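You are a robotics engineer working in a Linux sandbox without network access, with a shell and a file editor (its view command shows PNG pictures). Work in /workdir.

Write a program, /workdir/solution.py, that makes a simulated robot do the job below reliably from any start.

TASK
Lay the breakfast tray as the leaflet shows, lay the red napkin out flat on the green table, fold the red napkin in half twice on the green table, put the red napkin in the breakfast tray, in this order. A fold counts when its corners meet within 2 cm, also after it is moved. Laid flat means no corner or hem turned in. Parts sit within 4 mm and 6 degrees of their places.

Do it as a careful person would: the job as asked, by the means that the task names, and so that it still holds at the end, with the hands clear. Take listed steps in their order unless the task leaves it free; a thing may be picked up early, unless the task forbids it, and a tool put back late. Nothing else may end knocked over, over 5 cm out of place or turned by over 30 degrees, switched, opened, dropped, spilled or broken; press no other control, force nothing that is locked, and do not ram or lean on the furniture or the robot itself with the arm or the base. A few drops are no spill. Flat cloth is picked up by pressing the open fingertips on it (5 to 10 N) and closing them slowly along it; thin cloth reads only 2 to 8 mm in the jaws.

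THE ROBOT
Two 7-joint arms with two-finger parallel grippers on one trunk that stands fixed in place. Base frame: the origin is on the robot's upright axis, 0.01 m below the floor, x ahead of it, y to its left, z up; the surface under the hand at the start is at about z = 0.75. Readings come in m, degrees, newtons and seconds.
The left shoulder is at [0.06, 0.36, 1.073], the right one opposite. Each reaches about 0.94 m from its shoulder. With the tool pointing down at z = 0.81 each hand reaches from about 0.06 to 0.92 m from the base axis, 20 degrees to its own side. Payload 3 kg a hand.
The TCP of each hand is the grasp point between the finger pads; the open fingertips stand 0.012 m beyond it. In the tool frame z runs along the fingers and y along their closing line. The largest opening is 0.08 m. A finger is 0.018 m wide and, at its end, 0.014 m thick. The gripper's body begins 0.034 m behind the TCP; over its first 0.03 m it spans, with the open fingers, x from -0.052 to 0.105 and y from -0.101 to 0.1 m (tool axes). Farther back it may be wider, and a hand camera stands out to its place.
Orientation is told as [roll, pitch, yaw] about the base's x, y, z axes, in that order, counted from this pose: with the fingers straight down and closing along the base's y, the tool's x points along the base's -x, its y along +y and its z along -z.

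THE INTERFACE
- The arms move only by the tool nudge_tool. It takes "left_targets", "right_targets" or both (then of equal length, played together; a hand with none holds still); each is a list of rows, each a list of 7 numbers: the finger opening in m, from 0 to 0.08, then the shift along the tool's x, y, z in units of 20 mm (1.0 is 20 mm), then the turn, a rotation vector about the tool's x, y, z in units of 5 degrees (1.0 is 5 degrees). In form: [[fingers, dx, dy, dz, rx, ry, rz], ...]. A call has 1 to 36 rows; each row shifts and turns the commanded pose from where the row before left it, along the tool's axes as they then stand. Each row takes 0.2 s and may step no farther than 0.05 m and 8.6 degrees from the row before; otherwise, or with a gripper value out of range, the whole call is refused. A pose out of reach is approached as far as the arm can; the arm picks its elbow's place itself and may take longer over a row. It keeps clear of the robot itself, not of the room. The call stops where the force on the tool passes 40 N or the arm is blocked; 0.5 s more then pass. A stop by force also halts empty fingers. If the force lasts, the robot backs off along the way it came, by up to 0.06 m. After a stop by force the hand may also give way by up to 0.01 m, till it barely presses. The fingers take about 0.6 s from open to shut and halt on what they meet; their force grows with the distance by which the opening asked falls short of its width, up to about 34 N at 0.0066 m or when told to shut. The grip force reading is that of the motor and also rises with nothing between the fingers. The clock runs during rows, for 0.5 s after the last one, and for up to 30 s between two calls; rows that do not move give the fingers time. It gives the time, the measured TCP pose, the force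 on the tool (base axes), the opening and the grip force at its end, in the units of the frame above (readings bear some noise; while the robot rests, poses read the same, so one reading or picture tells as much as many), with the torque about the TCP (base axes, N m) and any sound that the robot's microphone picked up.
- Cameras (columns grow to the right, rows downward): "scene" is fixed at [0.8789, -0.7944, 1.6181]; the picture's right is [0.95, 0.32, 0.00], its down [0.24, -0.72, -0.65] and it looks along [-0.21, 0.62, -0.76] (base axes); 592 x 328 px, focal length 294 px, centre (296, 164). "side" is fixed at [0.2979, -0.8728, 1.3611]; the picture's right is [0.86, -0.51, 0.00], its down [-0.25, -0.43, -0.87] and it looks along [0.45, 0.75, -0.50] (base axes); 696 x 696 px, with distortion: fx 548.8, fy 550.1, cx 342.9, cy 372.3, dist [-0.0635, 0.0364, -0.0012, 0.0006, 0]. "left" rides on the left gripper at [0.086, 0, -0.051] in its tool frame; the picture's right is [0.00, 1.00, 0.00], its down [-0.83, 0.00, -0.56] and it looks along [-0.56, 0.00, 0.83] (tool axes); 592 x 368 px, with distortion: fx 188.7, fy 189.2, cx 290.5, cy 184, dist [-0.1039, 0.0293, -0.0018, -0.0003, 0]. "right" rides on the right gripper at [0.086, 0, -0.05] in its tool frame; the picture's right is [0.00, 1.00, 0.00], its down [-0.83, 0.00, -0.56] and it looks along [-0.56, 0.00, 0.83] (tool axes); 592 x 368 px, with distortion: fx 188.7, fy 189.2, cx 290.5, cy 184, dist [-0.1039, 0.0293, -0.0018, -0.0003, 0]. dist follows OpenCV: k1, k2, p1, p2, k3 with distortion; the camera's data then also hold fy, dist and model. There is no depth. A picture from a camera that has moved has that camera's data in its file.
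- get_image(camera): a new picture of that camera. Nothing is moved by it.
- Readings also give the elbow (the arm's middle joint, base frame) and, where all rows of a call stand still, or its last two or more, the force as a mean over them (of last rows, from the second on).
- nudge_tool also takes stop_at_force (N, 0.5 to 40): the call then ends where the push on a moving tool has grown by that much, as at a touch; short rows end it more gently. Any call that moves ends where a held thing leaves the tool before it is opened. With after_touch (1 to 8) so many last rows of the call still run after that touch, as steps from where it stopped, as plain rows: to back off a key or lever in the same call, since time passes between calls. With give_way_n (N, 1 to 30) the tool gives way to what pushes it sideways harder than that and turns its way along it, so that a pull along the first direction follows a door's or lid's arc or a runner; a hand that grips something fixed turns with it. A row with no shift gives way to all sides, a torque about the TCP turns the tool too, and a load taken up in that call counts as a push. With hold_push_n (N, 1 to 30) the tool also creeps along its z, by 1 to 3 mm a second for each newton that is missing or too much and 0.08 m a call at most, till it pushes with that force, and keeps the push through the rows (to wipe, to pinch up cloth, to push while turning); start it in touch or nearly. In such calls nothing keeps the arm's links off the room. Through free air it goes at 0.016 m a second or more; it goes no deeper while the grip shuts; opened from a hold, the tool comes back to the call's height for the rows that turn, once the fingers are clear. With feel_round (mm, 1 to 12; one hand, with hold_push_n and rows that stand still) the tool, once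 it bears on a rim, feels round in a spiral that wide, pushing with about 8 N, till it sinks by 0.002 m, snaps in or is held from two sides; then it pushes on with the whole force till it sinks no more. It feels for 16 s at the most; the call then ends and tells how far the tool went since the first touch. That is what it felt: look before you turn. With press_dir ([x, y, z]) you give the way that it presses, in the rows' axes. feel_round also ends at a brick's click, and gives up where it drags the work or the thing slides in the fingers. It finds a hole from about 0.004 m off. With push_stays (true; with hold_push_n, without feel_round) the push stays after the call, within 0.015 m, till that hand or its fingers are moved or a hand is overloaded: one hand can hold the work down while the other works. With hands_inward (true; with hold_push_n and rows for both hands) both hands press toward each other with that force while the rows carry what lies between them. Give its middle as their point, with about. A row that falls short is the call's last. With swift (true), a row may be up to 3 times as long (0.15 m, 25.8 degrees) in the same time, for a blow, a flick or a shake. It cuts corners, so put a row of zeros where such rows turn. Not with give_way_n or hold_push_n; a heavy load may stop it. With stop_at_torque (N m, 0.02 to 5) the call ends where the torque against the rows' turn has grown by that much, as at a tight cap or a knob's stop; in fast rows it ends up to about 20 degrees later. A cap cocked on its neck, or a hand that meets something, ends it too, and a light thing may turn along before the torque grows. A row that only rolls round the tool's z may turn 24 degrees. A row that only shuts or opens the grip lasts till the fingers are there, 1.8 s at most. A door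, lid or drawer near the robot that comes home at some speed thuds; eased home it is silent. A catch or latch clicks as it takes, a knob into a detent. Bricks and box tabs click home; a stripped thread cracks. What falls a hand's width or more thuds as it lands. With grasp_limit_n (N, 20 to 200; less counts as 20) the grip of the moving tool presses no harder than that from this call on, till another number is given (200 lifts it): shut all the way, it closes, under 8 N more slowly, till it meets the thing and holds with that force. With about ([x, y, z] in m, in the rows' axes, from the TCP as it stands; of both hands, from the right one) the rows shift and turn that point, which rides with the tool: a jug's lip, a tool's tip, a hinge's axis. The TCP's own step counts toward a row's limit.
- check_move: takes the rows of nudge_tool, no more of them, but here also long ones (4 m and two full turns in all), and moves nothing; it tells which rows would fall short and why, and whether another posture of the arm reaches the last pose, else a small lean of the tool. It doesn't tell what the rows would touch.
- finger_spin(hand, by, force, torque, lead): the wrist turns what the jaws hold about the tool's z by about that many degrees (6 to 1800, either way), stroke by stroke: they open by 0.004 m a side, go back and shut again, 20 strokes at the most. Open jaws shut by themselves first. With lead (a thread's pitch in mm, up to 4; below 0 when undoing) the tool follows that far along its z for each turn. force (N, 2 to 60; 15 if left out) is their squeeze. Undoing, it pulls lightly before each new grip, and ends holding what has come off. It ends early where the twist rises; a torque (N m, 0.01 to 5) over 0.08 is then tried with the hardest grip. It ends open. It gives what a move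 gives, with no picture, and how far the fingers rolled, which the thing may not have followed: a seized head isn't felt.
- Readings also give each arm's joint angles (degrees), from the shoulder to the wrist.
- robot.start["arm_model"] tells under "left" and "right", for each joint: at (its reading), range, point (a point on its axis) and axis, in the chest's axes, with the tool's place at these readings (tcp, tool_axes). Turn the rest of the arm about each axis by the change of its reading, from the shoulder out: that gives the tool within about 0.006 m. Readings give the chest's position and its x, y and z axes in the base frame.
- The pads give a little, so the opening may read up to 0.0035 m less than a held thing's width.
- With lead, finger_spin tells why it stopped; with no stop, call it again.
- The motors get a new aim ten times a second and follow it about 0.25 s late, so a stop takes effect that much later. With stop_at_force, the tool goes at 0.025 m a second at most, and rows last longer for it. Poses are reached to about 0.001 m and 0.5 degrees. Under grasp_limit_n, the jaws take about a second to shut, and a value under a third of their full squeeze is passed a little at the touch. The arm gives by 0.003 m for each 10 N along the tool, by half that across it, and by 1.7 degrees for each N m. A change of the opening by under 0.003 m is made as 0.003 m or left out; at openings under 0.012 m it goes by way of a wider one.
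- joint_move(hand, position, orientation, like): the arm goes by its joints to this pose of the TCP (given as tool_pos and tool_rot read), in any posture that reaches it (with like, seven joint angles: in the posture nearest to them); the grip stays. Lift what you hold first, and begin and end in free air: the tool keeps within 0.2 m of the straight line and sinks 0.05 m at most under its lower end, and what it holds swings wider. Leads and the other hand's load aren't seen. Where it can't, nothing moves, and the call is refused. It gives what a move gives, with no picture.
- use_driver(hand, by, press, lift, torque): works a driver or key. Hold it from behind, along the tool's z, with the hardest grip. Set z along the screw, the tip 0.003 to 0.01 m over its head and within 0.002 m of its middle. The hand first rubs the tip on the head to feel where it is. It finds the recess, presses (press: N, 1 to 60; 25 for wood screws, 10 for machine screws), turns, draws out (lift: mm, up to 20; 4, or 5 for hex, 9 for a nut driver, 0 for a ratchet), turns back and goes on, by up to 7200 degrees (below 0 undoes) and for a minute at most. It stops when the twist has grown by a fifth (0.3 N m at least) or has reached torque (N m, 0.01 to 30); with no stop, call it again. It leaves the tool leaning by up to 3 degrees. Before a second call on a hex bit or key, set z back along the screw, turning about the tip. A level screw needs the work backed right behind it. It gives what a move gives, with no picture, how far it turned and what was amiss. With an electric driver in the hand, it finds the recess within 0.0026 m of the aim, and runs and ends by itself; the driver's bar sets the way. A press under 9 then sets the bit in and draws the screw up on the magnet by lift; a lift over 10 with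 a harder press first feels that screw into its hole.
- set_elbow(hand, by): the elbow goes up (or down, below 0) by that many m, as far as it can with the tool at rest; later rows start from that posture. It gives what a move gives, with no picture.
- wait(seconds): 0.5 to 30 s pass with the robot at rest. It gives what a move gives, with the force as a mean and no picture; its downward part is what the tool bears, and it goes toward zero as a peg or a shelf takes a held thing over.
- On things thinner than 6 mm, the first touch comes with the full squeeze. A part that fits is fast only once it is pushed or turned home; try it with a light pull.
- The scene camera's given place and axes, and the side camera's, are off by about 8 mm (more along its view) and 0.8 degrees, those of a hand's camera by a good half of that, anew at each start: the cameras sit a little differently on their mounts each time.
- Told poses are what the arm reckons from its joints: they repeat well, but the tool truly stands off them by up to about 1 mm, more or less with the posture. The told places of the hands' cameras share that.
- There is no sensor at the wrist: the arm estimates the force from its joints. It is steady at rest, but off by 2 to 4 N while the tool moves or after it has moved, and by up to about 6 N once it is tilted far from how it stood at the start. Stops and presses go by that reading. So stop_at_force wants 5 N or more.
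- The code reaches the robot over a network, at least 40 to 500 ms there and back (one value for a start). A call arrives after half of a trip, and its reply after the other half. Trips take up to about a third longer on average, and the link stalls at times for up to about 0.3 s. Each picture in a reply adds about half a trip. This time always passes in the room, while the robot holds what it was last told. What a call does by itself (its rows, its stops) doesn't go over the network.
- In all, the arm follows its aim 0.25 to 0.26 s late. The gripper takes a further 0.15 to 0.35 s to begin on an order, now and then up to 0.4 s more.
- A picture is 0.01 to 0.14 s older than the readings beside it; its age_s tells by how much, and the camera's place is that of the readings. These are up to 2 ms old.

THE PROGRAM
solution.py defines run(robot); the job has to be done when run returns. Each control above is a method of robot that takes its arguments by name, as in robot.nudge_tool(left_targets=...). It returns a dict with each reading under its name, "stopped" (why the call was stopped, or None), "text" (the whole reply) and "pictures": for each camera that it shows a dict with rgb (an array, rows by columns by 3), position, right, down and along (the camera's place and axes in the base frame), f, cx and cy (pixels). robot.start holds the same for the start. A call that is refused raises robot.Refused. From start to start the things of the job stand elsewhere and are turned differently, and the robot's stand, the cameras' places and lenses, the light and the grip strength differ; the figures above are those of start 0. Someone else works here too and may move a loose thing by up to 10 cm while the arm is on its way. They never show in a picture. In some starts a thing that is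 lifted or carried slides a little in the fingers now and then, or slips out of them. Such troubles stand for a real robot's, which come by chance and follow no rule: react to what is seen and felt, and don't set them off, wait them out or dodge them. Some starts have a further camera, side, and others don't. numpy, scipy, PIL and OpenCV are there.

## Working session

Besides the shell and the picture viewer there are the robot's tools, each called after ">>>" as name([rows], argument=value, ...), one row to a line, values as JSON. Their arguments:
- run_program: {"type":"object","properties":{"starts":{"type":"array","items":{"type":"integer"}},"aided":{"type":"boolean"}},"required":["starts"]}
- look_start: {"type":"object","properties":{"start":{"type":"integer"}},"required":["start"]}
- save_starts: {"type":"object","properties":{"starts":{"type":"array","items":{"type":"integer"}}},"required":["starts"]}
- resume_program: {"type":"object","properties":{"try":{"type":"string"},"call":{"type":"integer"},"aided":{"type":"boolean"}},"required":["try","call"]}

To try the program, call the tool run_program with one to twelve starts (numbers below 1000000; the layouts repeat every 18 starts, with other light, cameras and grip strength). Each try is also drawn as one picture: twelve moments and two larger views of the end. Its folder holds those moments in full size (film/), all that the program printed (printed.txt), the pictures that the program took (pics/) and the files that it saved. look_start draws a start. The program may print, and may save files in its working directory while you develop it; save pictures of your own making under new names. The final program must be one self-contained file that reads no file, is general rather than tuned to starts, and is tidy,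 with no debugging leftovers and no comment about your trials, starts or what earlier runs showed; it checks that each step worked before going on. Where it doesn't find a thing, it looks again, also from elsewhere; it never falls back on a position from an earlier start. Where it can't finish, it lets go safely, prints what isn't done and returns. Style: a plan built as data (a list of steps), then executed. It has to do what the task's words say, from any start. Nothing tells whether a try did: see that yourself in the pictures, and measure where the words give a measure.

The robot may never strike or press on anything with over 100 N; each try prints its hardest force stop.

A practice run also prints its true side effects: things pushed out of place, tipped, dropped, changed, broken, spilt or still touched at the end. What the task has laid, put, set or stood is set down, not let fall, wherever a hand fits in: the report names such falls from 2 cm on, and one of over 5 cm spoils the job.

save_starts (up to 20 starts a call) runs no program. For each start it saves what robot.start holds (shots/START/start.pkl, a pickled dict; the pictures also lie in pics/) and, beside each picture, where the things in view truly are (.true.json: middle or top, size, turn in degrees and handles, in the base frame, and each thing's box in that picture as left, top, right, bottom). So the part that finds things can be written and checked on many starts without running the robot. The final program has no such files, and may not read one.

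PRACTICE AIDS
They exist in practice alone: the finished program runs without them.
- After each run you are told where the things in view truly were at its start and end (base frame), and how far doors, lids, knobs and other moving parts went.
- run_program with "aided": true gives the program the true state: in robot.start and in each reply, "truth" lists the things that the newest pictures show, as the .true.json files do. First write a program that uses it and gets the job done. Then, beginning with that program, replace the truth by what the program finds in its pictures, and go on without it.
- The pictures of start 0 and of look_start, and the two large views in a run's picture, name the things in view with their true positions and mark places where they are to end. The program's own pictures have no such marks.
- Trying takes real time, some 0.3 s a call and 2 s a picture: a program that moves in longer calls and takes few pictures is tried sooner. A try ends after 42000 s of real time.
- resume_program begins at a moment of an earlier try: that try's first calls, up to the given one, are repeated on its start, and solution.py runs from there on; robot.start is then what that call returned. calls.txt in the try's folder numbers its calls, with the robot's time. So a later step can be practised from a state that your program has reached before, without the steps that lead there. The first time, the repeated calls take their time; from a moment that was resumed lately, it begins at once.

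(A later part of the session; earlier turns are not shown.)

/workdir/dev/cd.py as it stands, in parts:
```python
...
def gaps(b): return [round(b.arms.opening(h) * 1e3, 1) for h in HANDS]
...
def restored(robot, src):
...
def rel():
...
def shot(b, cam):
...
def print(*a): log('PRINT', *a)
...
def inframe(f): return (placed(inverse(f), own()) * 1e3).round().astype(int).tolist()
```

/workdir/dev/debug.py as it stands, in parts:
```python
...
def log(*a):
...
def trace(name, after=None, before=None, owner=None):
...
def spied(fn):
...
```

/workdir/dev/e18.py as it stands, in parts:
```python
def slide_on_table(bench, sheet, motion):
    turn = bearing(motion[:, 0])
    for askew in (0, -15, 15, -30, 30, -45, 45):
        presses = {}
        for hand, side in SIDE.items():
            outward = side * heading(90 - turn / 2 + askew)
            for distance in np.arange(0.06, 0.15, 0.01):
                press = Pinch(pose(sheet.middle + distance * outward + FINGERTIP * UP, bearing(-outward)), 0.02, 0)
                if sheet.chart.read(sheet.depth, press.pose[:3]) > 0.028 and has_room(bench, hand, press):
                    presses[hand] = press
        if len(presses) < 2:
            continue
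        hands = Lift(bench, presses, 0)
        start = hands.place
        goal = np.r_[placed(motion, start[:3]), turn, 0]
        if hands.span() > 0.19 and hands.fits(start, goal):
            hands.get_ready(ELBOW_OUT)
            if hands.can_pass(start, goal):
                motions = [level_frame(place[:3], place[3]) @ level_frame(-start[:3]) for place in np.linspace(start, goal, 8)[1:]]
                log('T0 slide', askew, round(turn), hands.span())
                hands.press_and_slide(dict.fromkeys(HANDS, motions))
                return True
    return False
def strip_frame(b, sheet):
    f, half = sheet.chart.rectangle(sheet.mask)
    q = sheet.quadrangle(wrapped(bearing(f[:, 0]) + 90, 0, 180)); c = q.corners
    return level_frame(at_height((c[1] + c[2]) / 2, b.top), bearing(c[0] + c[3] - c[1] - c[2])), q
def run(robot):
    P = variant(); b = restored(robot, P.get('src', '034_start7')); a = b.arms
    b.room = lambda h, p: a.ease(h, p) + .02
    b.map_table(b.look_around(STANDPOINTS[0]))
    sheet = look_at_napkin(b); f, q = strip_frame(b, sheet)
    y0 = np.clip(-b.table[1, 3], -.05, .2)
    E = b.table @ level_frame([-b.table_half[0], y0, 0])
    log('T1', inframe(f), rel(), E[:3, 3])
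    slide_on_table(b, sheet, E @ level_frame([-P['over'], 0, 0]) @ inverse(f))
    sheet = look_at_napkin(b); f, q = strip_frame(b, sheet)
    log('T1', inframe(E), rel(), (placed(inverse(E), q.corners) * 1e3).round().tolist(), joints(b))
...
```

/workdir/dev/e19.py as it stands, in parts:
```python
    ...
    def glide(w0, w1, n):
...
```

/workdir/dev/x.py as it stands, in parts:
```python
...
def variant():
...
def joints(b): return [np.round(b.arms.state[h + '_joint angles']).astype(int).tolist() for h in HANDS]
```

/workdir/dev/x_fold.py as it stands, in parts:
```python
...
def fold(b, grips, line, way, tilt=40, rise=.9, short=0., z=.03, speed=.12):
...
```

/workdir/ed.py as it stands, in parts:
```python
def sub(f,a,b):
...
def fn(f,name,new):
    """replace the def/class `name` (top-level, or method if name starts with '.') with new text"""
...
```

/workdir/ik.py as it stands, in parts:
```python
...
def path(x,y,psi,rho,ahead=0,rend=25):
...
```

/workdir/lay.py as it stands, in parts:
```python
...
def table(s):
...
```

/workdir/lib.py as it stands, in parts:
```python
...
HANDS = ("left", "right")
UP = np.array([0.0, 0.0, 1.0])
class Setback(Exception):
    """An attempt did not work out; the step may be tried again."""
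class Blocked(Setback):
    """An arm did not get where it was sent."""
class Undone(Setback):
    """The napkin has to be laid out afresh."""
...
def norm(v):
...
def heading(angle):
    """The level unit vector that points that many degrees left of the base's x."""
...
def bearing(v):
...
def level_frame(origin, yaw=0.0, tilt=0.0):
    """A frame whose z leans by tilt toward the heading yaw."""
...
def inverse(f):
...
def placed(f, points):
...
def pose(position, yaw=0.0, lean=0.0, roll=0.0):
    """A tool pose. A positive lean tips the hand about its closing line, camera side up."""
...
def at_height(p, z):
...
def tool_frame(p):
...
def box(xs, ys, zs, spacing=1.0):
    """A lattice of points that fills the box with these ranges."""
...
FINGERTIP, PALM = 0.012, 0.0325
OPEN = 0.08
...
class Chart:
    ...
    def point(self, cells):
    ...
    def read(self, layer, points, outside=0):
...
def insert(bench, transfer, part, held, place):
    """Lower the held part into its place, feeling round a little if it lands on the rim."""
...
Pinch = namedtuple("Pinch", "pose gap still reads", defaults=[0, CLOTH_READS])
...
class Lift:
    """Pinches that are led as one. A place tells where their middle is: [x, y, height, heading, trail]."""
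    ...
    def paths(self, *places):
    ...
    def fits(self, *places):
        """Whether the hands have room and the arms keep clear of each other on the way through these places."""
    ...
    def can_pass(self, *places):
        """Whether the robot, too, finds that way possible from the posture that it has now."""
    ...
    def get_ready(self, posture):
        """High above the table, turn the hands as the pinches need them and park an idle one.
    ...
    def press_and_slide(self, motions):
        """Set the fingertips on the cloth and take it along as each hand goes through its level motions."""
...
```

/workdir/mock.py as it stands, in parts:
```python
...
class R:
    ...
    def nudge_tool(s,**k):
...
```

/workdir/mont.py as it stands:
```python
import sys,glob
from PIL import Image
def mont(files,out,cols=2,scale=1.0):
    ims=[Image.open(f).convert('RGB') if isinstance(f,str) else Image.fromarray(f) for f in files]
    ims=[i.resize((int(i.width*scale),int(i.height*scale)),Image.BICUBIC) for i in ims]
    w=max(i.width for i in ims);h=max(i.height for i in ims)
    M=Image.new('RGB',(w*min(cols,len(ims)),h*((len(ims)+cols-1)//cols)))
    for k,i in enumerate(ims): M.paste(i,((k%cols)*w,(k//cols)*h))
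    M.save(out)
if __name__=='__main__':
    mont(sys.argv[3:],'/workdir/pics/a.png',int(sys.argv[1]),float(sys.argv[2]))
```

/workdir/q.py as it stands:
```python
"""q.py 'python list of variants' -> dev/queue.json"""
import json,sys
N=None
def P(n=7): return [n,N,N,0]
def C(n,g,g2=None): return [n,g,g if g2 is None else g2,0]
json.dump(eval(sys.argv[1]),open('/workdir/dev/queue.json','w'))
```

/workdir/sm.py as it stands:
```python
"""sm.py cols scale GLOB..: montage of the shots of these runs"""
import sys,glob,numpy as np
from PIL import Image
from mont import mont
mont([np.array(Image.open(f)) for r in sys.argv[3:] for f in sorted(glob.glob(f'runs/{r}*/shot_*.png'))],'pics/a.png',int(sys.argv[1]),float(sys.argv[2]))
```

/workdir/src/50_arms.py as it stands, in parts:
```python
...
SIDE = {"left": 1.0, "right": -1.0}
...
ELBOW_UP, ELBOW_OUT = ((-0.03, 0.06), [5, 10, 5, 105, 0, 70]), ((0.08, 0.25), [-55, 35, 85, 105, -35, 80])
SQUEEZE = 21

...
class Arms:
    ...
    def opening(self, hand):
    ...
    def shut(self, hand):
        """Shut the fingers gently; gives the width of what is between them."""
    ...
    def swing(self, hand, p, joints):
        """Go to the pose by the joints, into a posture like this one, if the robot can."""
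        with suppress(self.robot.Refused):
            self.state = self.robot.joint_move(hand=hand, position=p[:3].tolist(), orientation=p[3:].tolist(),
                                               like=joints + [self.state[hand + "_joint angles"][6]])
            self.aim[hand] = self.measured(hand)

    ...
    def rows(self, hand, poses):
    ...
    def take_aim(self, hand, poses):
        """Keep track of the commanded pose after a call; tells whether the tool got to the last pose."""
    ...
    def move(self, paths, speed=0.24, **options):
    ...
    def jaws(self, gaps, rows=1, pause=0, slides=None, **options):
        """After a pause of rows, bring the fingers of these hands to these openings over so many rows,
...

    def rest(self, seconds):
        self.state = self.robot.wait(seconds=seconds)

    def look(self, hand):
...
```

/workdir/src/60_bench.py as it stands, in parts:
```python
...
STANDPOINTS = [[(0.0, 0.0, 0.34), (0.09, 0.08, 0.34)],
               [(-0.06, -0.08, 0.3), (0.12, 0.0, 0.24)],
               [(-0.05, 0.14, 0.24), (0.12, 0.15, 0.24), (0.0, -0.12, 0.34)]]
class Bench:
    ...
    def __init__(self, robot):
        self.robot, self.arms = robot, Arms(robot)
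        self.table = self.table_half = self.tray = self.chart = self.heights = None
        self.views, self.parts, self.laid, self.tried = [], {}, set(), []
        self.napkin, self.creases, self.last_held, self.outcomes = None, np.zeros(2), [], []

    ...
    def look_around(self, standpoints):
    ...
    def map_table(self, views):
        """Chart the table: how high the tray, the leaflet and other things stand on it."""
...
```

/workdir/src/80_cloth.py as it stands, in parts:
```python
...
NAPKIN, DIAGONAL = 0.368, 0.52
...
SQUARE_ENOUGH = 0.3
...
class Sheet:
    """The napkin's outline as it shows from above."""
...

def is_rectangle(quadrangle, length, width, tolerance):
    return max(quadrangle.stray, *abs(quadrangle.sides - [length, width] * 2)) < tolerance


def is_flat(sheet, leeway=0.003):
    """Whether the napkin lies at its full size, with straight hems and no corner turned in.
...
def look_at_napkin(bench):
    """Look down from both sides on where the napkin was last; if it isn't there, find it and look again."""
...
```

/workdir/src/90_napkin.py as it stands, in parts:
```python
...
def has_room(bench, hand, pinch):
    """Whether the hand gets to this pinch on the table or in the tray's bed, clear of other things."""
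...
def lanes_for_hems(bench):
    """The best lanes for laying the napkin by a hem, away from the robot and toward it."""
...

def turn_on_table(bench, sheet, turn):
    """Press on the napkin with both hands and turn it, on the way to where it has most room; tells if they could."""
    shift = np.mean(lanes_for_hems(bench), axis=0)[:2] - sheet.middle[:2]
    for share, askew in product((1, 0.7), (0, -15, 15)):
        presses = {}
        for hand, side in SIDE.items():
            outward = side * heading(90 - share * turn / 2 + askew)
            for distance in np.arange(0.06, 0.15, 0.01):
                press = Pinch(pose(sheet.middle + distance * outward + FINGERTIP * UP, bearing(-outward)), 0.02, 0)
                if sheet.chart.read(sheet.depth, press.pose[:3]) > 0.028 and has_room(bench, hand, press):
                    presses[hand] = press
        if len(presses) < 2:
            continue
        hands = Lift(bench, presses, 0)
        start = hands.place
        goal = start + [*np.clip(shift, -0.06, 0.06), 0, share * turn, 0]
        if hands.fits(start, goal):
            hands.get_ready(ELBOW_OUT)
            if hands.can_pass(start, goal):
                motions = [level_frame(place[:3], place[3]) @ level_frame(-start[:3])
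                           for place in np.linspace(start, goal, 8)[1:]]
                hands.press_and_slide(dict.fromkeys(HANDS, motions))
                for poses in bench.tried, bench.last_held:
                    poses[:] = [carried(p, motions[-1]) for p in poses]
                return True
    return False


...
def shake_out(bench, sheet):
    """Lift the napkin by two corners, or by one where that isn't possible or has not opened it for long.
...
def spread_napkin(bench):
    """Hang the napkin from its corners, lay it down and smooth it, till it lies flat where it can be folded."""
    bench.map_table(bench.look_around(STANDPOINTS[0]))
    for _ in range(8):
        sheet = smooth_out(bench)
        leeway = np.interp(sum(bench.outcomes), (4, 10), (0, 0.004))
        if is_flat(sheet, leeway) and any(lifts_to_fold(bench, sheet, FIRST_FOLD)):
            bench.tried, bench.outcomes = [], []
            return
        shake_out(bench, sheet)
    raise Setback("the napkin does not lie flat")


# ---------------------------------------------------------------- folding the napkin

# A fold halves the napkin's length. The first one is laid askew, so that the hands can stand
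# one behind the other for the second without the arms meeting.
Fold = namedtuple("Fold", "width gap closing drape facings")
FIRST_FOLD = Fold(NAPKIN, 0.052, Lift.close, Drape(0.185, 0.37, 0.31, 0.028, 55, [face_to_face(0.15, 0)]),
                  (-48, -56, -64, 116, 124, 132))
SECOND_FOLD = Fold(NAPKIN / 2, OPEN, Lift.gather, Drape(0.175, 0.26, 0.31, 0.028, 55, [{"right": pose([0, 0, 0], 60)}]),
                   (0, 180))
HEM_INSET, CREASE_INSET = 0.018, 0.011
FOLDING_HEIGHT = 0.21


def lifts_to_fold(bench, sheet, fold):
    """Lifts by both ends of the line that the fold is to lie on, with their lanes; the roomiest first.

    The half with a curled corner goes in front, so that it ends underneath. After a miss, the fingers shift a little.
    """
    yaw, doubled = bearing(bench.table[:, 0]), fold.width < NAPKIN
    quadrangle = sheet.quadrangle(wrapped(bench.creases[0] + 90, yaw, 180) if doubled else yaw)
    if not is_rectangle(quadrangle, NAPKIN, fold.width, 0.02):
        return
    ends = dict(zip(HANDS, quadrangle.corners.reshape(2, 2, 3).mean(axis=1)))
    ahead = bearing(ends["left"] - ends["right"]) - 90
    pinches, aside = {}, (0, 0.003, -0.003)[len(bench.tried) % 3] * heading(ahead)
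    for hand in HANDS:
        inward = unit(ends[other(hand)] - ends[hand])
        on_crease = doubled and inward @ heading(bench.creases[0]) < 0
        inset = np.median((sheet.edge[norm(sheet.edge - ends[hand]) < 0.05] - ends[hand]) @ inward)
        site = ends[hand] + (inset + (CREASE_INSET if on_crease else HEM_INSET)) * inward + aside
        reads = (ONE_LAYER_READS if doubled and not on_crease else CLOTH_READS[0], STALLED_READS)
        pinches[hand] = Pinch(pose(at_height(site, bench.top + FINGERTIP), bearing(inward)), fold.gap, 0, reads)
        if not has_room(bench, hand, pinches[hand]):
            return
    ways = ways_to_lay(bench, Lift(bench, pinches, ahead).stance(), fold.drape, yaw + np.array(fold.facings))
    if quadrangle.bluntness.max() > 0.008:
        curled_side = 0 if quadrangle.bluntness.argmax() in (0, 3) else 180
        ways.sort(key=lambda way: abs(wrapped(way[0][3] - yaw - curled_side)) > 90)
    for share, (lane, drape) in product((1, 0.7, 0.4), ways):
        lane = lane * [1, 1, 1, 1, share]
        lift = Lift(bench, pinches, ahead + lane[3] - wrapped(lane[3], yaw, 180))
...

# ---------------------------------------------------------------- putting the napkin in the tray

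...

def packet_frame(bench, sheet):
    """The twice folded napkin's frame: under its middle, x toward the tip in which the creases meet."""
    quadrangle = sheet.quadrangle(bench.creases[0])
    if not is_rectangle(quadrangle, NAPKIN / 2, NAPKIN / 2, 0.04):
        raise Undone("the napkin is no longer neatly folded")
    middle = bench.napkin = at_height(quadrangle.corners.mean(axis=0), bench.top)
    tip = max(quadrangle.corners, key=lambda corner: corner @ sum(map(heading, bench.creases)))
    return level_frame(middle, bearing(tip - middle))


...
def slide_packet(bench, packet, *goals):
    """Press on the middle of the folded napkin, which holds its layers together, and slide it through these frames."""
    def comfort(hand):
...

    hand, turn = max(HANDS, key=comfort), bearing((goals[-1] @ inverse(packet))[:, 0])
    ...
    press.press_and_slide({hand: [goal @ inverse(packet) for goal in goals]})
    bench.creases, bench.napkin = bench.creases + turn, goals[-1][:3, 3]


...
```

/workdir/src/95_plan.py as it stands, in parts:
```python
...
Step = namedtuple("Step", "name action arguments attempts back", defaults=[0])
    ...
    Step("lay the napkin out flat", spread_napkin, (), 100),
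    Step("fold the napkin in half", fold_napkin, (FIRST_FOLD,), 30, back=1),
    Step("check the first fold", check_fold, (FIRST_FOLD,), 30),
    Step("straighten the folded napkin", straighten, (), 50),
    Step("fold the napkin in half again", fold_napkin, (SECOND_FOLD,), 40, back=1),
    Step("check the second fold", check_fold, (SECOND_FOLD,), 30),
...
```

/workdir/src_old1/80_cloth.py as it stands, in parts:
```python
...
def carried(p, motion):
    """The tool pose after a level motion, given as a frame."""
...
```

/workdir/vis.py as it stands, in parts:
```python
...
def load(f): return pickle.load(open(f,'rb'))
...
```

```bash
cd /workdir && cat > /tmp/a.py <<'E'
import pickle,glob,numpy as np,re
seen={}
for f in sorted(glob.glob('runs/*/data.pkl')):
    s=int(re.search(r'start(\d+)',f).group(1))
    try: D=pickle.load(open(f,'rb'))
    except Exception: continue
    if isinstance(D,dict) and D.get('table') is not None and D.get('tray') is not None and int(f[5:8])>=30 and s not in seen: seen[s]=(D['table'],D['half'],D['tray'],f.split('/')[1])
pickle.dump(seen,open('/tmp/tables.pkl','wb'))
for s,(T,h,tr,n) in sorted(seen.items(),key=lambda k:k[1][0][1,3]):
    yaw=np.degrees(np.arctan2(T[1,0],T[0,0])); e=T@[-h[0],0,0,1]; t=np.linalg.inv(T)@tr
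    print(s,'edge',e[:2].round(2),'yaw',round(yaw),'half',np.round(h,3),'tray',t[:2,3].round(2),round(np.degrees(np.arctan2(t[1,0],t[0,0]))), round(T[2,3],3))
E
python3 /tmp/a.py; grep -h "T[01]" runs/121_start7/log.txt | cut -c1-250; sed -n 1,110p src/40_world.py
```

```text
28 edge [ 0.21 -0.33] yaw -2 half [0.353 0.494] tray [-0.15 -0.32] 0 0.732
70 edge [ 0.26 -0.24] yaw -5 half [0.354 0.493] tray [-0.15 -0.32] 0 0.73
16 edge [ 0.26 -0.24] yaw -5 half [0.355 0.493] tray [-0.15 -0.32] 0 0.742
34 edge [ 0.26 -0.24] yaw -5 half [0.353 0.491] tray [-0.15 -0.32] 0 0.736
88 edge [ 0.26 -0.23] yaw -5 half [0.353 0.492] tray [-0.15 -0.32] 0 0.733
55 edge [ 0.32 -0.24] yaw 11 half [0.353 0.493] tray [-0.16 -0.34] 4 0.742
19 edge [ 0.32 -0.24] yaw 12 half [0.354 0.493] tray [-0.23 -0.33] 2 0.739
37 edge [ 0.32 -0.24] yaw 11 half [0.353 0.492] tray [-0.15 -0.32] 0 0.735
1 edge [ 0.32 -0.24] yaw 12 half [0.352 0.494] tray [-0.15 -0.32] 0 0.742
39 edge [ 0.35 -0.18] yaw 3 half [0.353 0.492] tray [-0.15 -0.32] 0 0.743
57 edge [ 0.35 -0.18] yaw 3 half [0.353 0.492] tray [-0.15 -0.32] 0 0.742
41 edge [ 0.32 -0.08] yaw -11 half [0.352 0.492] tray [-0.15 -0.32] 0 0.738
59 edge [ 0.32 -0.08] yaw -11 half [0.353 0.493] tray [-0.15 -0.32] 0 0.732
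5 edge [ 0.32 -0.08] yaw -12 half [0.352 0.494] tray [-0.15 -0.33] 0 0.747
46 edge [ 0.21 -0.13] yaw -2 half [0.353 0.492] tray [-0.15 -0.32] 0 0.738
10 edge [ 0.21 -0.14] yaw -2 half [0.353 0.493] tray [-0.15 -0.32] 0 0.738
6 edge [ 0.36 -0.08] yaw -10 half [0.353 0.492] tray [-0.15 -0.32] 0 0.737
42 edge [ 0.36 -0.08] yaw -10 half [0.352 0.493] tray [-0.15 -0.32] 0 0.747
60 edge [ 0.36 -0.08] yaw -10 half [0.353 0.494] tray [-0.15 -0.32] 0 0.734
61 edge [ 0.31 -0.15] yaw 2 half [0.353 0.491] tray [-0.15 -0.32] 0 0.743
7 edge [ 0.31 -0.14] yaw 2 half [0.352 0.493] tray [-0.15 -0.32] 0 0.749
43 edge [ 0.31 -0.14] yaw 2 half [0.355 0.492] tray [-0.15 -0.32] 0 0.731
62 edge [ 0.3  -0.09] yaw -5 half [0.353 0.492] tray [-0.15 -0.32] 0 0.737
8 edge [ 0.3  -0.09] yaw -5 half [0.352 0.495] tray [-0.15 -0.32] 0 0.744
44 edge [ 0.3  -0.09] yaw -5 half [0.353 0.493] tray [-0.15 -0.32] 0 0.739
51 edge [ 0.42 -0.07] yaw -6 half [0.354 0.493] tray [-0.15 -0.32] 0 0.731
64 edge [ 0.46 -0.09] yaw -2 half [0.353 0.494] tray [-0.15 -0.32] 0 0.736
69 edge [ 0.27 -0.06] yaw -6 half [0.354 0.493] tray [-0.15 -0.32] 0 0.748
87 edge [ 0.27 -0.05] yaw -6 half [0.353 0.493] tray [-0.15 -0.32] 0 0.747
11 edge [ 0.38 -0.12] yaw 6 half [0.353 0.492] tray [-0.15 -0.32] 0 0.745
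50 edge [ 0.43 -0.08] yaw 2 half [0.352 0.492] tray [-0.15 -0.32] 0 0.744
32 edge [ 0.43 -0.08] yaw 2 half [0.35  0.493] tray [-0.15 -0.32] 0 0.745
14 edge [ 0.43 -0.08] yaw 2 half [0.354 0.494] tray [-0.15 -0.32] 0 0.734
68 edge [ 0.43 -0.08] yaw 1 half [0.354 0.495] tray [-0.16 -0.33] 3 0.741
3 edge [ 0.25 -0.08] yaw 3 half [0.353 0.493] tray [-0.15 -0.32] 0 0.744
45 edge [ 0.3  -0.09] yaw 4 half [0.352 0.492] tray [-0.15 -0.32] 0 0.747
9 edge [ 0.3  -0.09] yaw 4 half [0.352 0.492] tray [-0.15 -0.32] 0 0.732
63 edge [ 0.3  -0.09] yaw 4 half [0.353 0.493] tray [-0.15 -0.32] 0 0.748
27 edge [ 0.3  -0.08] yaw 4 half [0.353 0.493] tray [-0.15 -0.32] 0 0.747
66 edge [ 0.27 -0.07] yaw 3 half [0.353 0.492] tray [-0.15 -0.32] 0 0.736
12 edge [ 0.26 -0.07] yaw 4 half [0.353 0.493] tray [-0.15 -0.32] 0 0.736
48 edge [ 0.26 -0.07] yaw 4 half [0.354 0.493] tray [-0.15 -0.32] 0 0.734
4 edge [0.39 0.01] yaw -6 half [0.353 0.493] tray [-0.15 -0.32] 0 0.732
58 edge [0.39 0.01] yaw -6 half [0.352 0.492] tray [-0.15 -0.32] 0 0.73
40 edge [0.4  0.01] yaw -6 half [0.351 0.493] tray [-0.15 -0.33] 0 0.734
20 edge [ 0.29 -0.07] yaw 10 half [0.351 0.492] tray [-0.15 -0.32] 0 0.749
38 edge [ 0.29 -0.07] yaw 10 half [0.352 0.492] tray [-0.15 -0.32] 0 0.749
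65 edge [ 0.27 -0.04] yaw 6 half [0.352 0.493] tray [-0.14 -0.32] 0 0.735
47 edge [ 0.27 -0.03] yaw 6 half [0.353 0.494] tray [-0.14 -0.32] -1 0.733
0 edge [0.41 0.02] yaw 1 half [0.343 0.493] tray [-0.14 -0.32] 0 0.749
36 edge [0.42 0.02] yaw 1 half [0.352 0.492] tray [-0.15 -0.32] 0 0.739
54 edge [0.41 0.02] yaw 1 half [0.348 0.492] tray [-0.15 -0.33] 3 0.747
56 edge [ 0.38 -0.01] yaw 10 half [0.354 0.493] tray [-0.15 -0.32] 0 0.731
2 edge [ 0.38 -0.01] yaw 10 half [0.353 0.493] tray [-0.15 -0.32] 0 0.739
13 edge [0.37 0.04] yaw 4 half [0.351 0.492] tray [-0.15 -0.32] 0 0.743
49 edge [0.37 0.04] yaw 4 half [0.352 0.492] tray [-0.15 -0.32] 0 0.743
71 edge [0.41 0.01] yaw 8 half [0.353 0.493] tray [-0.15 -0.32] 0 0.749
31 edge [0.37 0.04] yaw 4 half [0.352 0.493] tray [ 0.25 -0.25] -82 0.749
67 edge [0.37 0.04] yaw 4 half [0.353 0.492] tray [-0.15 -0.32] 0 0.73
53 edge [0.41 0.01] yaw 8 half [0.353 0.492] tray [-0.15 -0.32] 0 0.748
17 edge [0.41 0.02] yaw 8 half [0.352 0.493] tray [-0.15 -0.32] 1 0.746
35 edge [0.41 0.02] yaw 8 half [0.354 0.493] tray [-0.15 -0.32] 0 0.737
[20 702s] T1 [[7, -93, 0], [372, -89, 0], [374, -93, 1], [3, -93, 0]] [365, 367, 4, 4, 369, 371] [ 0.3025 -0.0135  0.7486]
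[23 706s] T0 slide -30 -45 0.21999999999999995
[34 729s] T1 [[-10, -90, -12], [350, -86, 0], [352, -90, 1], [-16, -91, -10]] [361, 363, 6, 5, 367, 368] [[351.0, 94.0, 2.0], [-17.0, 90.0, 2.0], [-22.0, -92.0, 2.0], [353.0, -89.0, 2.0]] [[-72, 62, 118, 130, -51, 91, -22], [-71, 65, 117, 128, -54, 9
# ---------------------------------------------------------------- finding things

class Chart:
    """A level grid of cells with, for each colour, the number of views that show it there."""

    def __init__(self, views, where, half, cell):
        self.frame, self.half, self.cell = where, np.asarray(half, float), cell
        cells = np.indices(np.round(2 * self.half / cell).astype(int) + 1)
        self.points = self.point(np.moveaxis(cells, 0, -1))
        colours = [view.colours(self.points) for view in views]
        self.count = {name: np.sum([c[name] for c in colours], axis=0, dtype=np.int16) for name in colours[0]}
        self.bare = self.count["green"] > 0
        self.covered = ~self.bare & (self.count["seen"] > 0)
        nearest = np.argmin([np.where(c["seen"], norm(self.points - view.eye), np.inf)
                             for c, view in zip(colours, views)], axis=0)
        self.closest = {name: np.choose(nearest, [c[name] for c in colours]) for name in colours[0]}
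        self.rgb = np.choose(nearest[..., None], [sample(view.rgb, view.project(self.points)) for view in views])
        self.cloth = self.covered & (2 * self.count["red"] > self.count["seen"])

    def point(self, cells):
        flat = np.asarray(cells, float) * self.cell - self.half
        return placed(self.frame, np.concatenate([flat, np.zeros_like(flat[..., :1])], -1))

    def cells(self, points):
        return (placed(inverse(self.frame), points)[..., :2] + self.half) / self.cell

    def read(self, layer, points, outside=0):
        cells = np.round(self.cells(points)).astype(int)
        inside = np.clip(cells, 0, np.array(layer.shape) - 1)
        return np.where((inside == cells).all(-1), layer[inside[..., 0], inside[..., 1]], outside)

    def distance_to(self, mask):
        return ndimage.distance_transform_edt(~mask) * self.cell if mask.any() else np.ones(mask.shape)

    def depth_in(self, mask):
        """How far each cell lies inside the mask; below zero, outside."""
        return self.distance_to(~mask) - self.distance_to(mask)

    def opened(self, mask, radius):
        """The mask without whatever is narrower than twice the radius."""
        return mask & (self.distance_to(self.distance_to(~mask) > radius) <= radius + self.cell)

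    def rectangle(self, mask):
        """The smallest rectangle round the mask: its frame, x along the short side, and half sizes."""
        corners = self.point(cv2.boxPoints(cv2.minAreaRect(np.argwhere(mask).astype(np.float32))))
        short, long = sorted(np.diff(corners[:3], axis=0), key=norm)
        return level_frame(corners.mean(axis=0), wrapped(bearing(short), 0, 180)), norm([short, long]) / 2


def patches(mask):
    """The connected patches of a mask, the largest first."""
    labels, _ = ndimage.label(mask)
    sizes = np.bincount(labels.ravel())[1:]
    return [labels == k + 1 for k in np.argsort(-sizes)[:24]]


def square_of_shifts(reach, step):
    ticks = np.arange(-reach, reach + step / 2, step)
    return np.array(list(product(ticks, ticks, [0.0])))


def best_shift(views, shape, where, shifts):
    scores = support(views, shape, where, shifts)
    return scores.max(), shifted(where, np.r_[shifts[scores.argmax()], 0, 0, 0])


MOUNT_SPREAD = [0.006] * 3 + [0.5] * 3


def pad_term(view, error):
    return view, pad_outline, lambda x: inverse(view.mount.told @ shifted(np.eye(4), error(x)))


def calibrate_on_pads(views):
    """Find how far a hand's camera sits off its told place from where it shows the open fingers."""
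    mount, outline = views[0].mount, pad_outline(None)
    errors = box(*[(-0.016, 0.016)] * 3, 0.0013)
    back = inverse(mount.told)
    pixels, out = views[0].trace(placed(back, outline.points) - errors[:, None], outline.tangents @ back[:3, :3].T)
    light = np.log(np.max([view.rgb.mean(axis=2) for view in views], axis=0) + 10)
    contrast = np.minimum(sample(light, pixels + 2.5 * out) - sample(light, pixels - 2.5 * out), 0.5)
    rough = np.r_[errors[contrast.mean(axis=1).argmax()], 0, 0, 0]
    mount.error = rough + fit([pad_term(view, lambda x: rough + x) for view in views], MOUNT_SPREAD, (4, 2))
    for view in views:
        view.settle()


def calibrate_on_tray(views, tray):
    """Refine both cameras' mounts and the tray's frame together; gives the latter."""
    mounts = list({id(view.mount): view.mount for view in views}.values())
    terms = []
    for view in views:
        def error(x, mount=view.mount):
            return mount.error + x[6:].reshape(-1, 6)[mounts.index(mount)]

        def to_camera(x, view=view, error=error):
            return inverse(view.told @ shifted(np.eye(4), error(x))) @ shifted(tray, x)

        terms += [pad_term(view, error), (view, tray_outline, to_camera)]
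    found = fit(terms, [0.01, 0.01, 0.01, 0, 0, 2] + MOUNT_SPREAD * len(mounts), (5, 2.5))
    for mount, change in zip(mounts, found[6:].reshape(-1, 6)):
        mount.error = mount.error + change
    for view in views:
        view.settle()
    return shifted(tray, found)


def find_table(views, height):
    """The green table's frame and half sizes."""
    chart = Chart(views, level_frame([0.7, 0, height]), (0.7, 1.0), 0.005)
```

```bash
cd /workdir && cat ed.py && cat > /tmp/e.py <<'E'
import sys; sys.path.insert(0,'/workdir'); from ed import *
s=open('src/90_napkin.py').read()
a=s.index('# ---------------------------------------------------------------- folding the napkin')
b=s.index('# ---------------------------------------------------------------- putting the napkin in the tray')
open('src/90_napkin.py','w').write(s[:a])
open('src/93_tray.py','w').write(s[b:])
open('src/92_fold.py','w').write('''# ---------------------------------------------------------------- folding the napkin

# The napkin is folded away from the robot, by an end that hangs over the table's near edge.
# A fold has a width, a range of places along that edge, and a range that the jaws read on its layers.
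Fold = namedtuple("Fold", "width places reads")
FIRST_FOLD = Fold(NAPKIN, (0.07, 0.19), (0.0005, 0.0017))
SECOND_FOLD = Fold(NAPKIN / 2, (-0.02, 0.2), (0.0018, 0.0029))
OVERHANG, CORNER_INSET, BITE = 0.022, 0.02, 0.02
# The lower fingertip scoops the hanging end up while the fingers shut. Each line tells where that tip is,
# ahead of the table's edge and above it, how far the fingers lean ahead, their opening, and the rows to get there.
SCOOP = np.array([[-0.020, 0.100, 45, OPEN, 0],
                  [-0.028, 0.020, 35, OPEN, 4],
                  [-0.026, -0.016, 35, OPEN, 4],
                  [-0.004, -0.028, 35, OPEN, 5],
                  [-0.010, -0.014, 35, OPEN, 3],
                  [-0.008, 0.004, 40, OPEN, 4],
                  [-0.008, 0.006, 35, 0.03, 10],
                  [-0.002, 0.014, 30, 0.014, 6],
                  [0.008, 0.022, 25, 0.0, 6]])
# The front and the top of the robot's own platform.
PLATFORM = np.array([0.165, 0.744])
PALM_EDGES = box((0, 0), (-0.104, 0.104), (-0.09, -0.034), 0.008)


def napkin_frame(bench, sheet, length, width, tolerance):
    """The frame under the middle of a napkin that ought to have this size, and its corners."""
    quadrangle = sheet.quadrangle(bench.facing)
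    if max(quadrangle.stray, *abs(quadrangle.sides - [length, width] * 2)) > tolerance:
        raise Undone("the napkin has lost its shape")
    corners = quadrangle.corners
    bench.napkin, bench.facing = at_height(corners.mean(axis=0), bench.top), bearing([1, -1, -1, 1] @ corners)
    return level_frame(bench.napkin, bench.facing), corners


def folding_place(bench, fold):
    """A frame on the table's near edge, as squarely before the robot as the things on the table allow."""
    before_robot = inverse(bench.table)[1, 3] - 0.3 * bench.table[1, 0]
    return bench.table @ level_frame([-bench.table_half[0], np.clip(before_robot, *fold.places), 0])


def bring_to_edge(bench, fold):
    """Slide the napkin till it lies square and its end hangs over the table's edge; gives its corners."""
    goal = folding_place(bench, fold) @ level_frame([NAPKIN / 2 - OVERHANG, 0, 0])
    for _ in range(7):
        sheet = look_at_napkin(bench)
        now, corners = napkin_frame(bench, sheet, NAPKIN, fold.width, 0.025)
        off = inverse(goal) @ now
        turn = -bearing(off[:, 0])
        if abs(off[0, 3]) + abs(off[0, 1]) * fold.width / 2 < 0.006 and abs(off[1, 3]) < 0.02 and abs(turn) < 3:
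            return corners
        stops = [goal] * int(abs(turn) < 55)
        stops += [goal @ level_frame([0.07, 0, 0], -share * turn) for share in (0.5, 0.7, 1)]
        if not any(slide_on_table(bench, sheet, stop @ inverse(now)) for stop in stops):
            break
    shake_out(bench, look_at_napkin(bench))
    raise Undone("the napkin can't be slid to the table's edge")


def fingers_at(hand, tip, ahead, lean, gap=0.0):
    """The pose with the camera outward in which the fingers lean ahead and the lower one ends at this point."""
    p = pose(tip, ahead - 90 * SIDE[hand], roll=lean * SIDE[hand])
    return np.r_[placed(tool_frame(p), [0, SIDE[hand] * gap / 2, -FINGERTIP]), p[3:]]


def scooping(hand, site, ahead, above, lean, gap):
    """The pose for a moment of the scoop: less leaning to clear the platform, less deep to clear the table."""
    for lean in np.arange(lean, 0, -0.5):
        tip = placed(site, [ahead, 0, max(above, 0.004 - gap * np.sin(np.radians(lean)))])
        p = fingers_at(hand, tip, bearing(site[:, 0]), lean, gap)
        if (placed(tool_frame(p), PALM_EDGES)[:, ::2] > PLATFORM).any(axis=1).all():
            break
    return p


def scoop_up(bench, sites):
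    """Take the cloth that hangs over the table's edge at these frames by its two faces."""
    arms = bench.arms
    for hand, site in sites.items():
        arms.swing(hand, scooping(hand, site @ level_frame([0, 0.02 * SIDE[hand], 0]), *SCOOP[0, :4]), WRIST_COCKED)
    arms.move({hand: [scooping(hand, site, *SCOOP[0, :4])] for hand, site in sites.items()})
    for start, end in zip(SCOOP, SCOOP[1:]):
        moments = np.linspace(start[:4], end[:4], int(end[4]) + 1)[1:]
        arms.glide({hand: [scooping(hand, site, *moment) for moment in moments] for hand, site in sites.items()},
                   moments[:, 3])


def over_the_top(hand, start, end, share):
    """The pose after this share of the arc that takes the fingertips from the near end to the far one."""
    angle = np.pi * share
    tip = start + (end - start) * (0.6 * share + 0.2 * (1 - np.cos(angle)))
    rise = 0.133 * (0.6 * (1 - abs(2 * share - 1)) + 0.4 * np.sin(angle))
    return fingers_at(hand, tip + rise * UP, bearing(end - start), np.interp(share, (0, 0.35), (SCOOP[-1, 2], 0)))


def fold_napkin(bench, fold):
    """Take the near corners and lay them on the far ones."""
    arms, edge = bench.arms, folding_place(bench, fold)
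    corners = bring_to_edge(bench, fold)
    near, far = dict(zip(HANDS, corners[[1, 2]])), dict(zip(HANDS, corners[[0, 3]]))
    sites = {hand: edge @ level_frame([0, placed(inverse(edge), near[hand])[1] - side * CORNER_INSET, 0])
             for hand, side in SIDE.items()}
    scoop_up(bench, sites)
    if not all(fold.reads[0] < arms.opening(hand) < fold.reads[1] for hand in HANDS):
        raise Setback("the fingers did not catch the hem neatly")

    def carry(shares):
        arms.move({hand: [over_the_top(hand, placed(sites[hand], [SCOOP[-1, 0], 0, SCOOP[-1, 1]]),
                                       far[hand] + edge[:3, :3] @ [-BITE, -side * CORNER_INSET, 0.01], share)
                          for share in shares] for hand, side in SIDE.items()}, 0.08)

    carry(np.linspace(0, 0.7, 11)[1:])
    ahead = Sheet(bench, [arms.look(hand) for hand in HANDS])
    for hand, corner in product(HANDS, ahead.corners):
        if corner.squareness > SQUARE_ENOUGH and norm(corner.point - far[hand]) < 0.03:
            far[hand] = corner.point
    carry(np.linspace(0.7, 1, 6)[1:])
    held = all(arms.opening(hand) > fold.reads[0] for hand in HANDS)
    arms.jaws(dict.fromkeys(HANDS, 0.016), 5, slides={hand: 0.008 * side for hand, side in SIDE.items()})
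    arms.move({hand: [carried(arms.aim[hand], level_frame(0.035 * edge[:3, 0]))] for hand in HANDS}, 0.04)
    bench.napkin, bench.facing = bench.napkin + NAPKIN / 4 * edge[:3, 0], bench.facing - 90
    if not held:
        raise Undone("the napkin slipped from the fingers")


def judge_fold(bench, sheet, fold):
    """Where corners do not meet, one layer stands out, and the outline is larger than half of what it was."""
    _, sides, _, stray, _ = sheet.quadrangle(bench.facing + 90)
    excess = (sides - [NAPKIN / 2, fold.width] * 2) / np.sqrt([1, 2 * fold.width / NAPKIN] * 2)
    if abs(excess).max() > 0.0105 or stray > 0.013:
        raise Undone("the fold is askew")


def check_fold(bench, fold):
    judge_fold(bench, look_at_napkin(bench), fold)


''')
fn('src/90_napkin.py','turn_on_table','''def slide_on_table(bench, sheet, motion):
    """Press on the napkin with both hands and take it through this level motion; tells whether they could."""
    turn = bearing(motion[:, 0])
    for askew in (0, -15, 15, -30, 30, -45, 45):
        presses = {}
        for hand, side in SIDE.items():
            outward = side * heading(90 - turn / 2 + askew)
            for distance in np.arange(0.06, 0.15, 0.01):
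                press = Pinch(pose(sheet.middle + distance * outward + FINGERTIP * UP, bearing(-outward)), 0.02, 0)
                if (sheet.chart.read(sheet.depth, press.pose[:3]) > 0.028 and has_room(bench, hand, press)
                        and has_room(bench, hand, press._replace(pose=carried(press.pose, motion)))):
                    presses[hand] = press
        if len(presses) < 2:
            continue
        hands = Lift(bench, presses, 0)
        start = hands.place
        goal = np.r_[placed(motion, start[:3]), turn, 0]
        if hands.fits(start, goal):
            hands.get_ready(ELBOW_OUT)
            if hands.can_pass(start, goal):
                motions = [level_frame(place[:3], place[3]) @ level_frame(-start[:3])
                           for place in np.linspace(start, goal, 8)[1:]]
                hands.press_and_slide(dict.fromkeys(HANDS, motions))
                bench.napkin, bench.facing = placed(motion, sheet.middle), bench.facing + turn
                for poses in bench.tried, bench.last_held:
                    poses[:] = [carried(p, motion) for p in poses]
                return True
    return False


def turn_on_table(bench, sheet, turn):
    """Turn the napkin, on the way to where it has most room; tells whether the hands could."""
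    shift = np.mean(lanes_for_hems(bench), axis=0)[:2] - sheet.middle[:2]
    goal = sheet.middle + np.r_[np.clip(shift, -0.06, 0.06), 0]
    return any(slide_on_table(bench, sheet, level_frame(goal, share * turn) @ level_frame(-sheet.middle))
               for share in (1, 0.7))
''')
sub('src/90_napkin.py','''        if is_flat(sheet, leeway) and any(lifts_to_fold(bench, sheet, FIRST_FOLD)):
            bench.tried, bench.outcomes = [], []''','''        if is_flat(sheet, leeway):
            bench.tried, bench.outcomes, bench.facing = [], [], bearing(bench.table[:, 0])''')
sub('src/60_bench.py','self.napkin, self.creases, self.last_held, self.outcomes = None, np.zeros(2), [], []','self.napkin, self.facing, self.last_held, self.outcomes = None, 0.0, [], []')
sub('src/50_arms.py','SQUEEZE = 21','WRIST_COCKED = [10, 30, 40, 156, -120, 60, 70]\nSQUEEZE = 21')
sub('src/50_arms.py','like=joints + [self.state[hand + "_joint angles"][6]])','like=joints + list(self.state[hand + "_joint angles"][len(joints):]))')
sub('src/50_arms.py','''    def rest(self, seconds):''','''    def glide(self, paths, gaps):
        """Go through the poses, a row each, with the fingers at these openings."""
        steps = {hand: [self.aim[hand]] + path for hand, path in paths.items()}
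        targets = {hand + "_targets": [[gap] + row[1:] for gap, row in zip(gaps.tolist(), self.rows(hand, poses))]
                   for hand, poses in steps.items()}
        self.state = self.robot.nudge_tool(**targets, grasp_limit_n=SQUEEZE)
        self.gap.update(dict.fromkeys(paths, gaps[-1]))
        arrived = [self.take_aim(hand, poses) for hand, poses in steps.items()]
        if self.state["stopped"] or not all(arrived):
            raise Blocked(self.state["stopped"] or "the arm fell short")

    def rest(self, seconds):''')
fn('src/93_tray.py','packet_frame','''def packet_frame(bench, sheet):
    """The twice folded napkin's frame: under its middle, x toward the tip in which the creases meet."""
    return napkin_frame(bench, sheet, NAPKIN / 2, NAPKIN / 2, 0.04)[0] @ level_frame([0, 0, 0], -45)
''')
sub('src/93_tray.py','bench.creases, bench.napkin = bench.creases + turn, goals[-1][:3, 3]','bench.napkin, bench.facing = goals[-1][:3, 3], bench.facing + turn')
fn('src/80_cloth.py','is_rectangle','')
sub('src/95_plan.py','''    Step("fold the napkin in half", fold_napkin, (FIRST_FOLD,), 30, back=1),''','''    Step("fold the napkin in half", fold_napkin, (FIRST_FOLD,), 30),''')
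sub('src/95_plan.py','''    Step("straighten the folded napkin", straighten, (), 50),
''','')
sub('src/95_plan.py','40, back=1)','40)')
E
python3 /tmp/e.py; grep -n -B3 -A3 "^def is_flat" src/80_cloth.py
cat > dev/e20.py <<'E'
trace('slide_on_table', lambda r, b, s, m: ('T0', r, round(bearing(m[:, 0])), inframe(folding_place(b, FIRST_FOLD)), rel()))
trace('napkin_frame', lambda r, b, *a: ('T0', (placed(inverse(folding_place(b, FIRST_FOLD)), r[1])[:, :2] * 1e3).round().astype(int).tolist()))
def run(robot):
    P = variant(); b = restored(robot, P.get('src', '034_start7')); a = b.arms
    b.map_table(b.look_around(STANDPOINTS[0])); b.facing = bearing(b.table[:, 0])
    bring_to_edge(b, FIRST_FOLD); E = folding_place(b, FIRST_FOLD)
    log('T1', inframe(E), rel(), E[:3, 3], joints(b))
    shot(b, 'scene'); shot(b, 'left'); shot(b, 'right')
run = spied(run)
E
./build.sh dev/debug.py dev/cd.py dev/x.py dev/e20.py; python3 q.py "[dict()]"
```

```text
def sub(f,a,b):
    s=open(f).read(); assert s.count(a)==1,(f,a,s.count(a)); open(f,'w').write(s.replace(a,b))
def fn(f,name,new):
    """replace the def/class `name` (top-level, or method if name starts with '.') with new text"""
    import ast
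    s=open(f).read(); L=s.split('\n'); t=ast.parse(s)
    nodes=[n for n in (ast.walk(t) if name[0]=='.' else t.body) if getattr(n,'name',None)==name.lstrip('.') and isinstance(n,(ast.FunctionDef,ast.ClassDef)) and (n.col_offset>0)==(name[0]=='.')]
    assert len(nodes)==1,(name,len(nodes)); n=nodes[0]
    if new.strip(): L[n.lineno-1:n.end_lineno]=new.strip('\n').split('\n')
    else:
        e=n.end_lineno
        while e<len(L) and not L[e].strip(): e+=1
        L[n.lineno-1:e]=[]
    open(f,'w').write('\n'.join(L))
109-        return sites[norm(sites - point).argmin()] if len(sites) else None
110-
111-
112:def is_flat(sheet, leeway=0.003):
113-    """Whether the napkin lies at its full size, with straight hems and no corner turned in.
114-
115-    A corner that curls up still covers its place in a slanting view, and looks less blunt than it is.
```

>>> resume_program(try="034_start7", call=305, aided=true)

```text
start 7: the program ran to its end; ended at 651 s after 31 calls; force stops 1, the hardest at 40 N; side effects: none; picture: runs/131_start7/film.png
truly, at the start (base frame, m): blue juice glass middle [0.682, 0.247, 0.79], turned -34.0 degrees; white egg cup middle [0.599, 0.129, 0.775], turned 44.0 degrees; small honey jar middle [0.743, 0.006, 0.772], turned -94.0 degrees; salt shaker middle [0.455, 0.145, 0.781], turned -88.0 degrees; white egg middle [0.517, 0.248, 0.768], turned 46.0 degrees; red napkin middle [0.606, -0.141, 0.769], its own corners [[0.62, -0.041, 0.756], [0.515, -0.115, 0.753], [0.532, -0.257, 0.749], [0.705, -0.144, 0.749]], 31% lying open; green table top [0.658, -0.129, 0.749], turned -88.0 degrees; breakfast tray top [0.488, -0.461, 0.755], turned -88.0 degrees; egg rest middle [0.391, 0.27, 0.756], turned -88.0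 degrees; breakfast tray middle [0.522, -0.46, 0.758], turned -88.0 degrees
truly, at the end (base frame, m): blue juice glass middle [0.638, -0.375, 0.796], turned -35.0 degrees; white egg cup middle [0.641, -0.434, 0.781], turned -61.0 degrees; small honey jar middle [0.644, -0.491, 0.778], turned -49.0 degrees; salt shaker middle [0.646, -0.544, 0.787], turned -43.0 degrees; white egg middle [0.641, -0.434, 0.819], turned -148.0 degrees; red napkin middle [0.466, 0.01, 0.75], its own corners [[0.282, -0.163, 0.742], [0.292, 0.19, 0.749], [0.648, 0.197, 0.749], [0.649, -0.172, 0.749]], 96% lying open; green table top [0.658, -0.129, 0.749], turned -88.0 degrees; breakfast tray top [0.488, -0.462, 0.755], turned -88.0 degrees; egg rest middle [0.391, 0.27, 0.756], turned -88.0 degrees
```

```bash
cd /workdir && cut -c1-260 runs/131_start7/log.txt | head -30; python3 sm.py 3 1 131; cat runs/131_start7/calls.txt | tail -32 | cut -c1-150
```

```text
[0 0s] VARIANT {}
[15 626s] sheet [364 361 360 370] 9 ([[-225, 52, 3], [-208, 412, 0], [152, 409, 0], [143, 40, 0]], 0.96, 14)
[18 630s] sheet [364 359 363 365] 9 ([[-225, 52, 3], [-208, 412, 0], [152, 409, 0], [143, 40, 0]], 0.96, 14)
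[18 630s] napkin_frame ('T0', [[501, 263], [137, 256], [133, -103], [496, -101]])
[25 647s] slide_on_table ('T0', True, -1, [[-26, -162, -7], [-3, 190, 0], [353, 184, 0], [340, -185, 0]], [353, 513, 367, 356, 508, 369])
[28 649s] sheet [367 354 367 366] 8 ([[-378, -17, -7], [-355, 335, 0], [1, 329, 0], [-12, -40, 0]], 0.96, 15)
[28 649s] napkin_frame ('T0', [[351, 184], [-16, 180], [-26, -174], [341, -182]])
[28 649s] T1 [[-26, -162, -7], [-3, 190, 0], [353, 184, 0], [340, -185, 0]] [353, 513, 367, 356, 508, 369] [0.302  0.0001 0.7486] [[-95, 39, 127, 134, -31, 74, -39], [-82, 45, 120, 130, -39, 79, -37]]
[31 649s] END real 46
305 613.0 s get_image
306 614.2 s wait
307 614.4 s get_image
308 614.6 s get_image
309 618.5 s nudge_tool
310 618.6 s get_image
311 618.8 s get_image
312 620.7 s nudge_tool
313 620.9 s get_image
314 621.1 s get_image
315 623.1 s nudge_tool
316 623.2 s get_image
317 623.4 s get_image
318 625.5 s nudge_tool
319 625.6 s get_image
320 625.8 s get_image
321 630.2 s nudge_tool
322 630.4 s get_image
323 630.6 s get_image
324 631.7 s nudge_tool
325 631.8 s check_move
326 635.0 s nudge_tool
327 637.3 s nudge_tool
328 639.3 s nudge_tool
329 645.5 s nudge_tool
330 647.0 s nudge_tool
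331 649.3 s nudge_tool
332 649.4 s get_image
333 649.6 s get_image
334 650.0 s get_image
335 650.2 s get_image
336 650.4 s get_image
```

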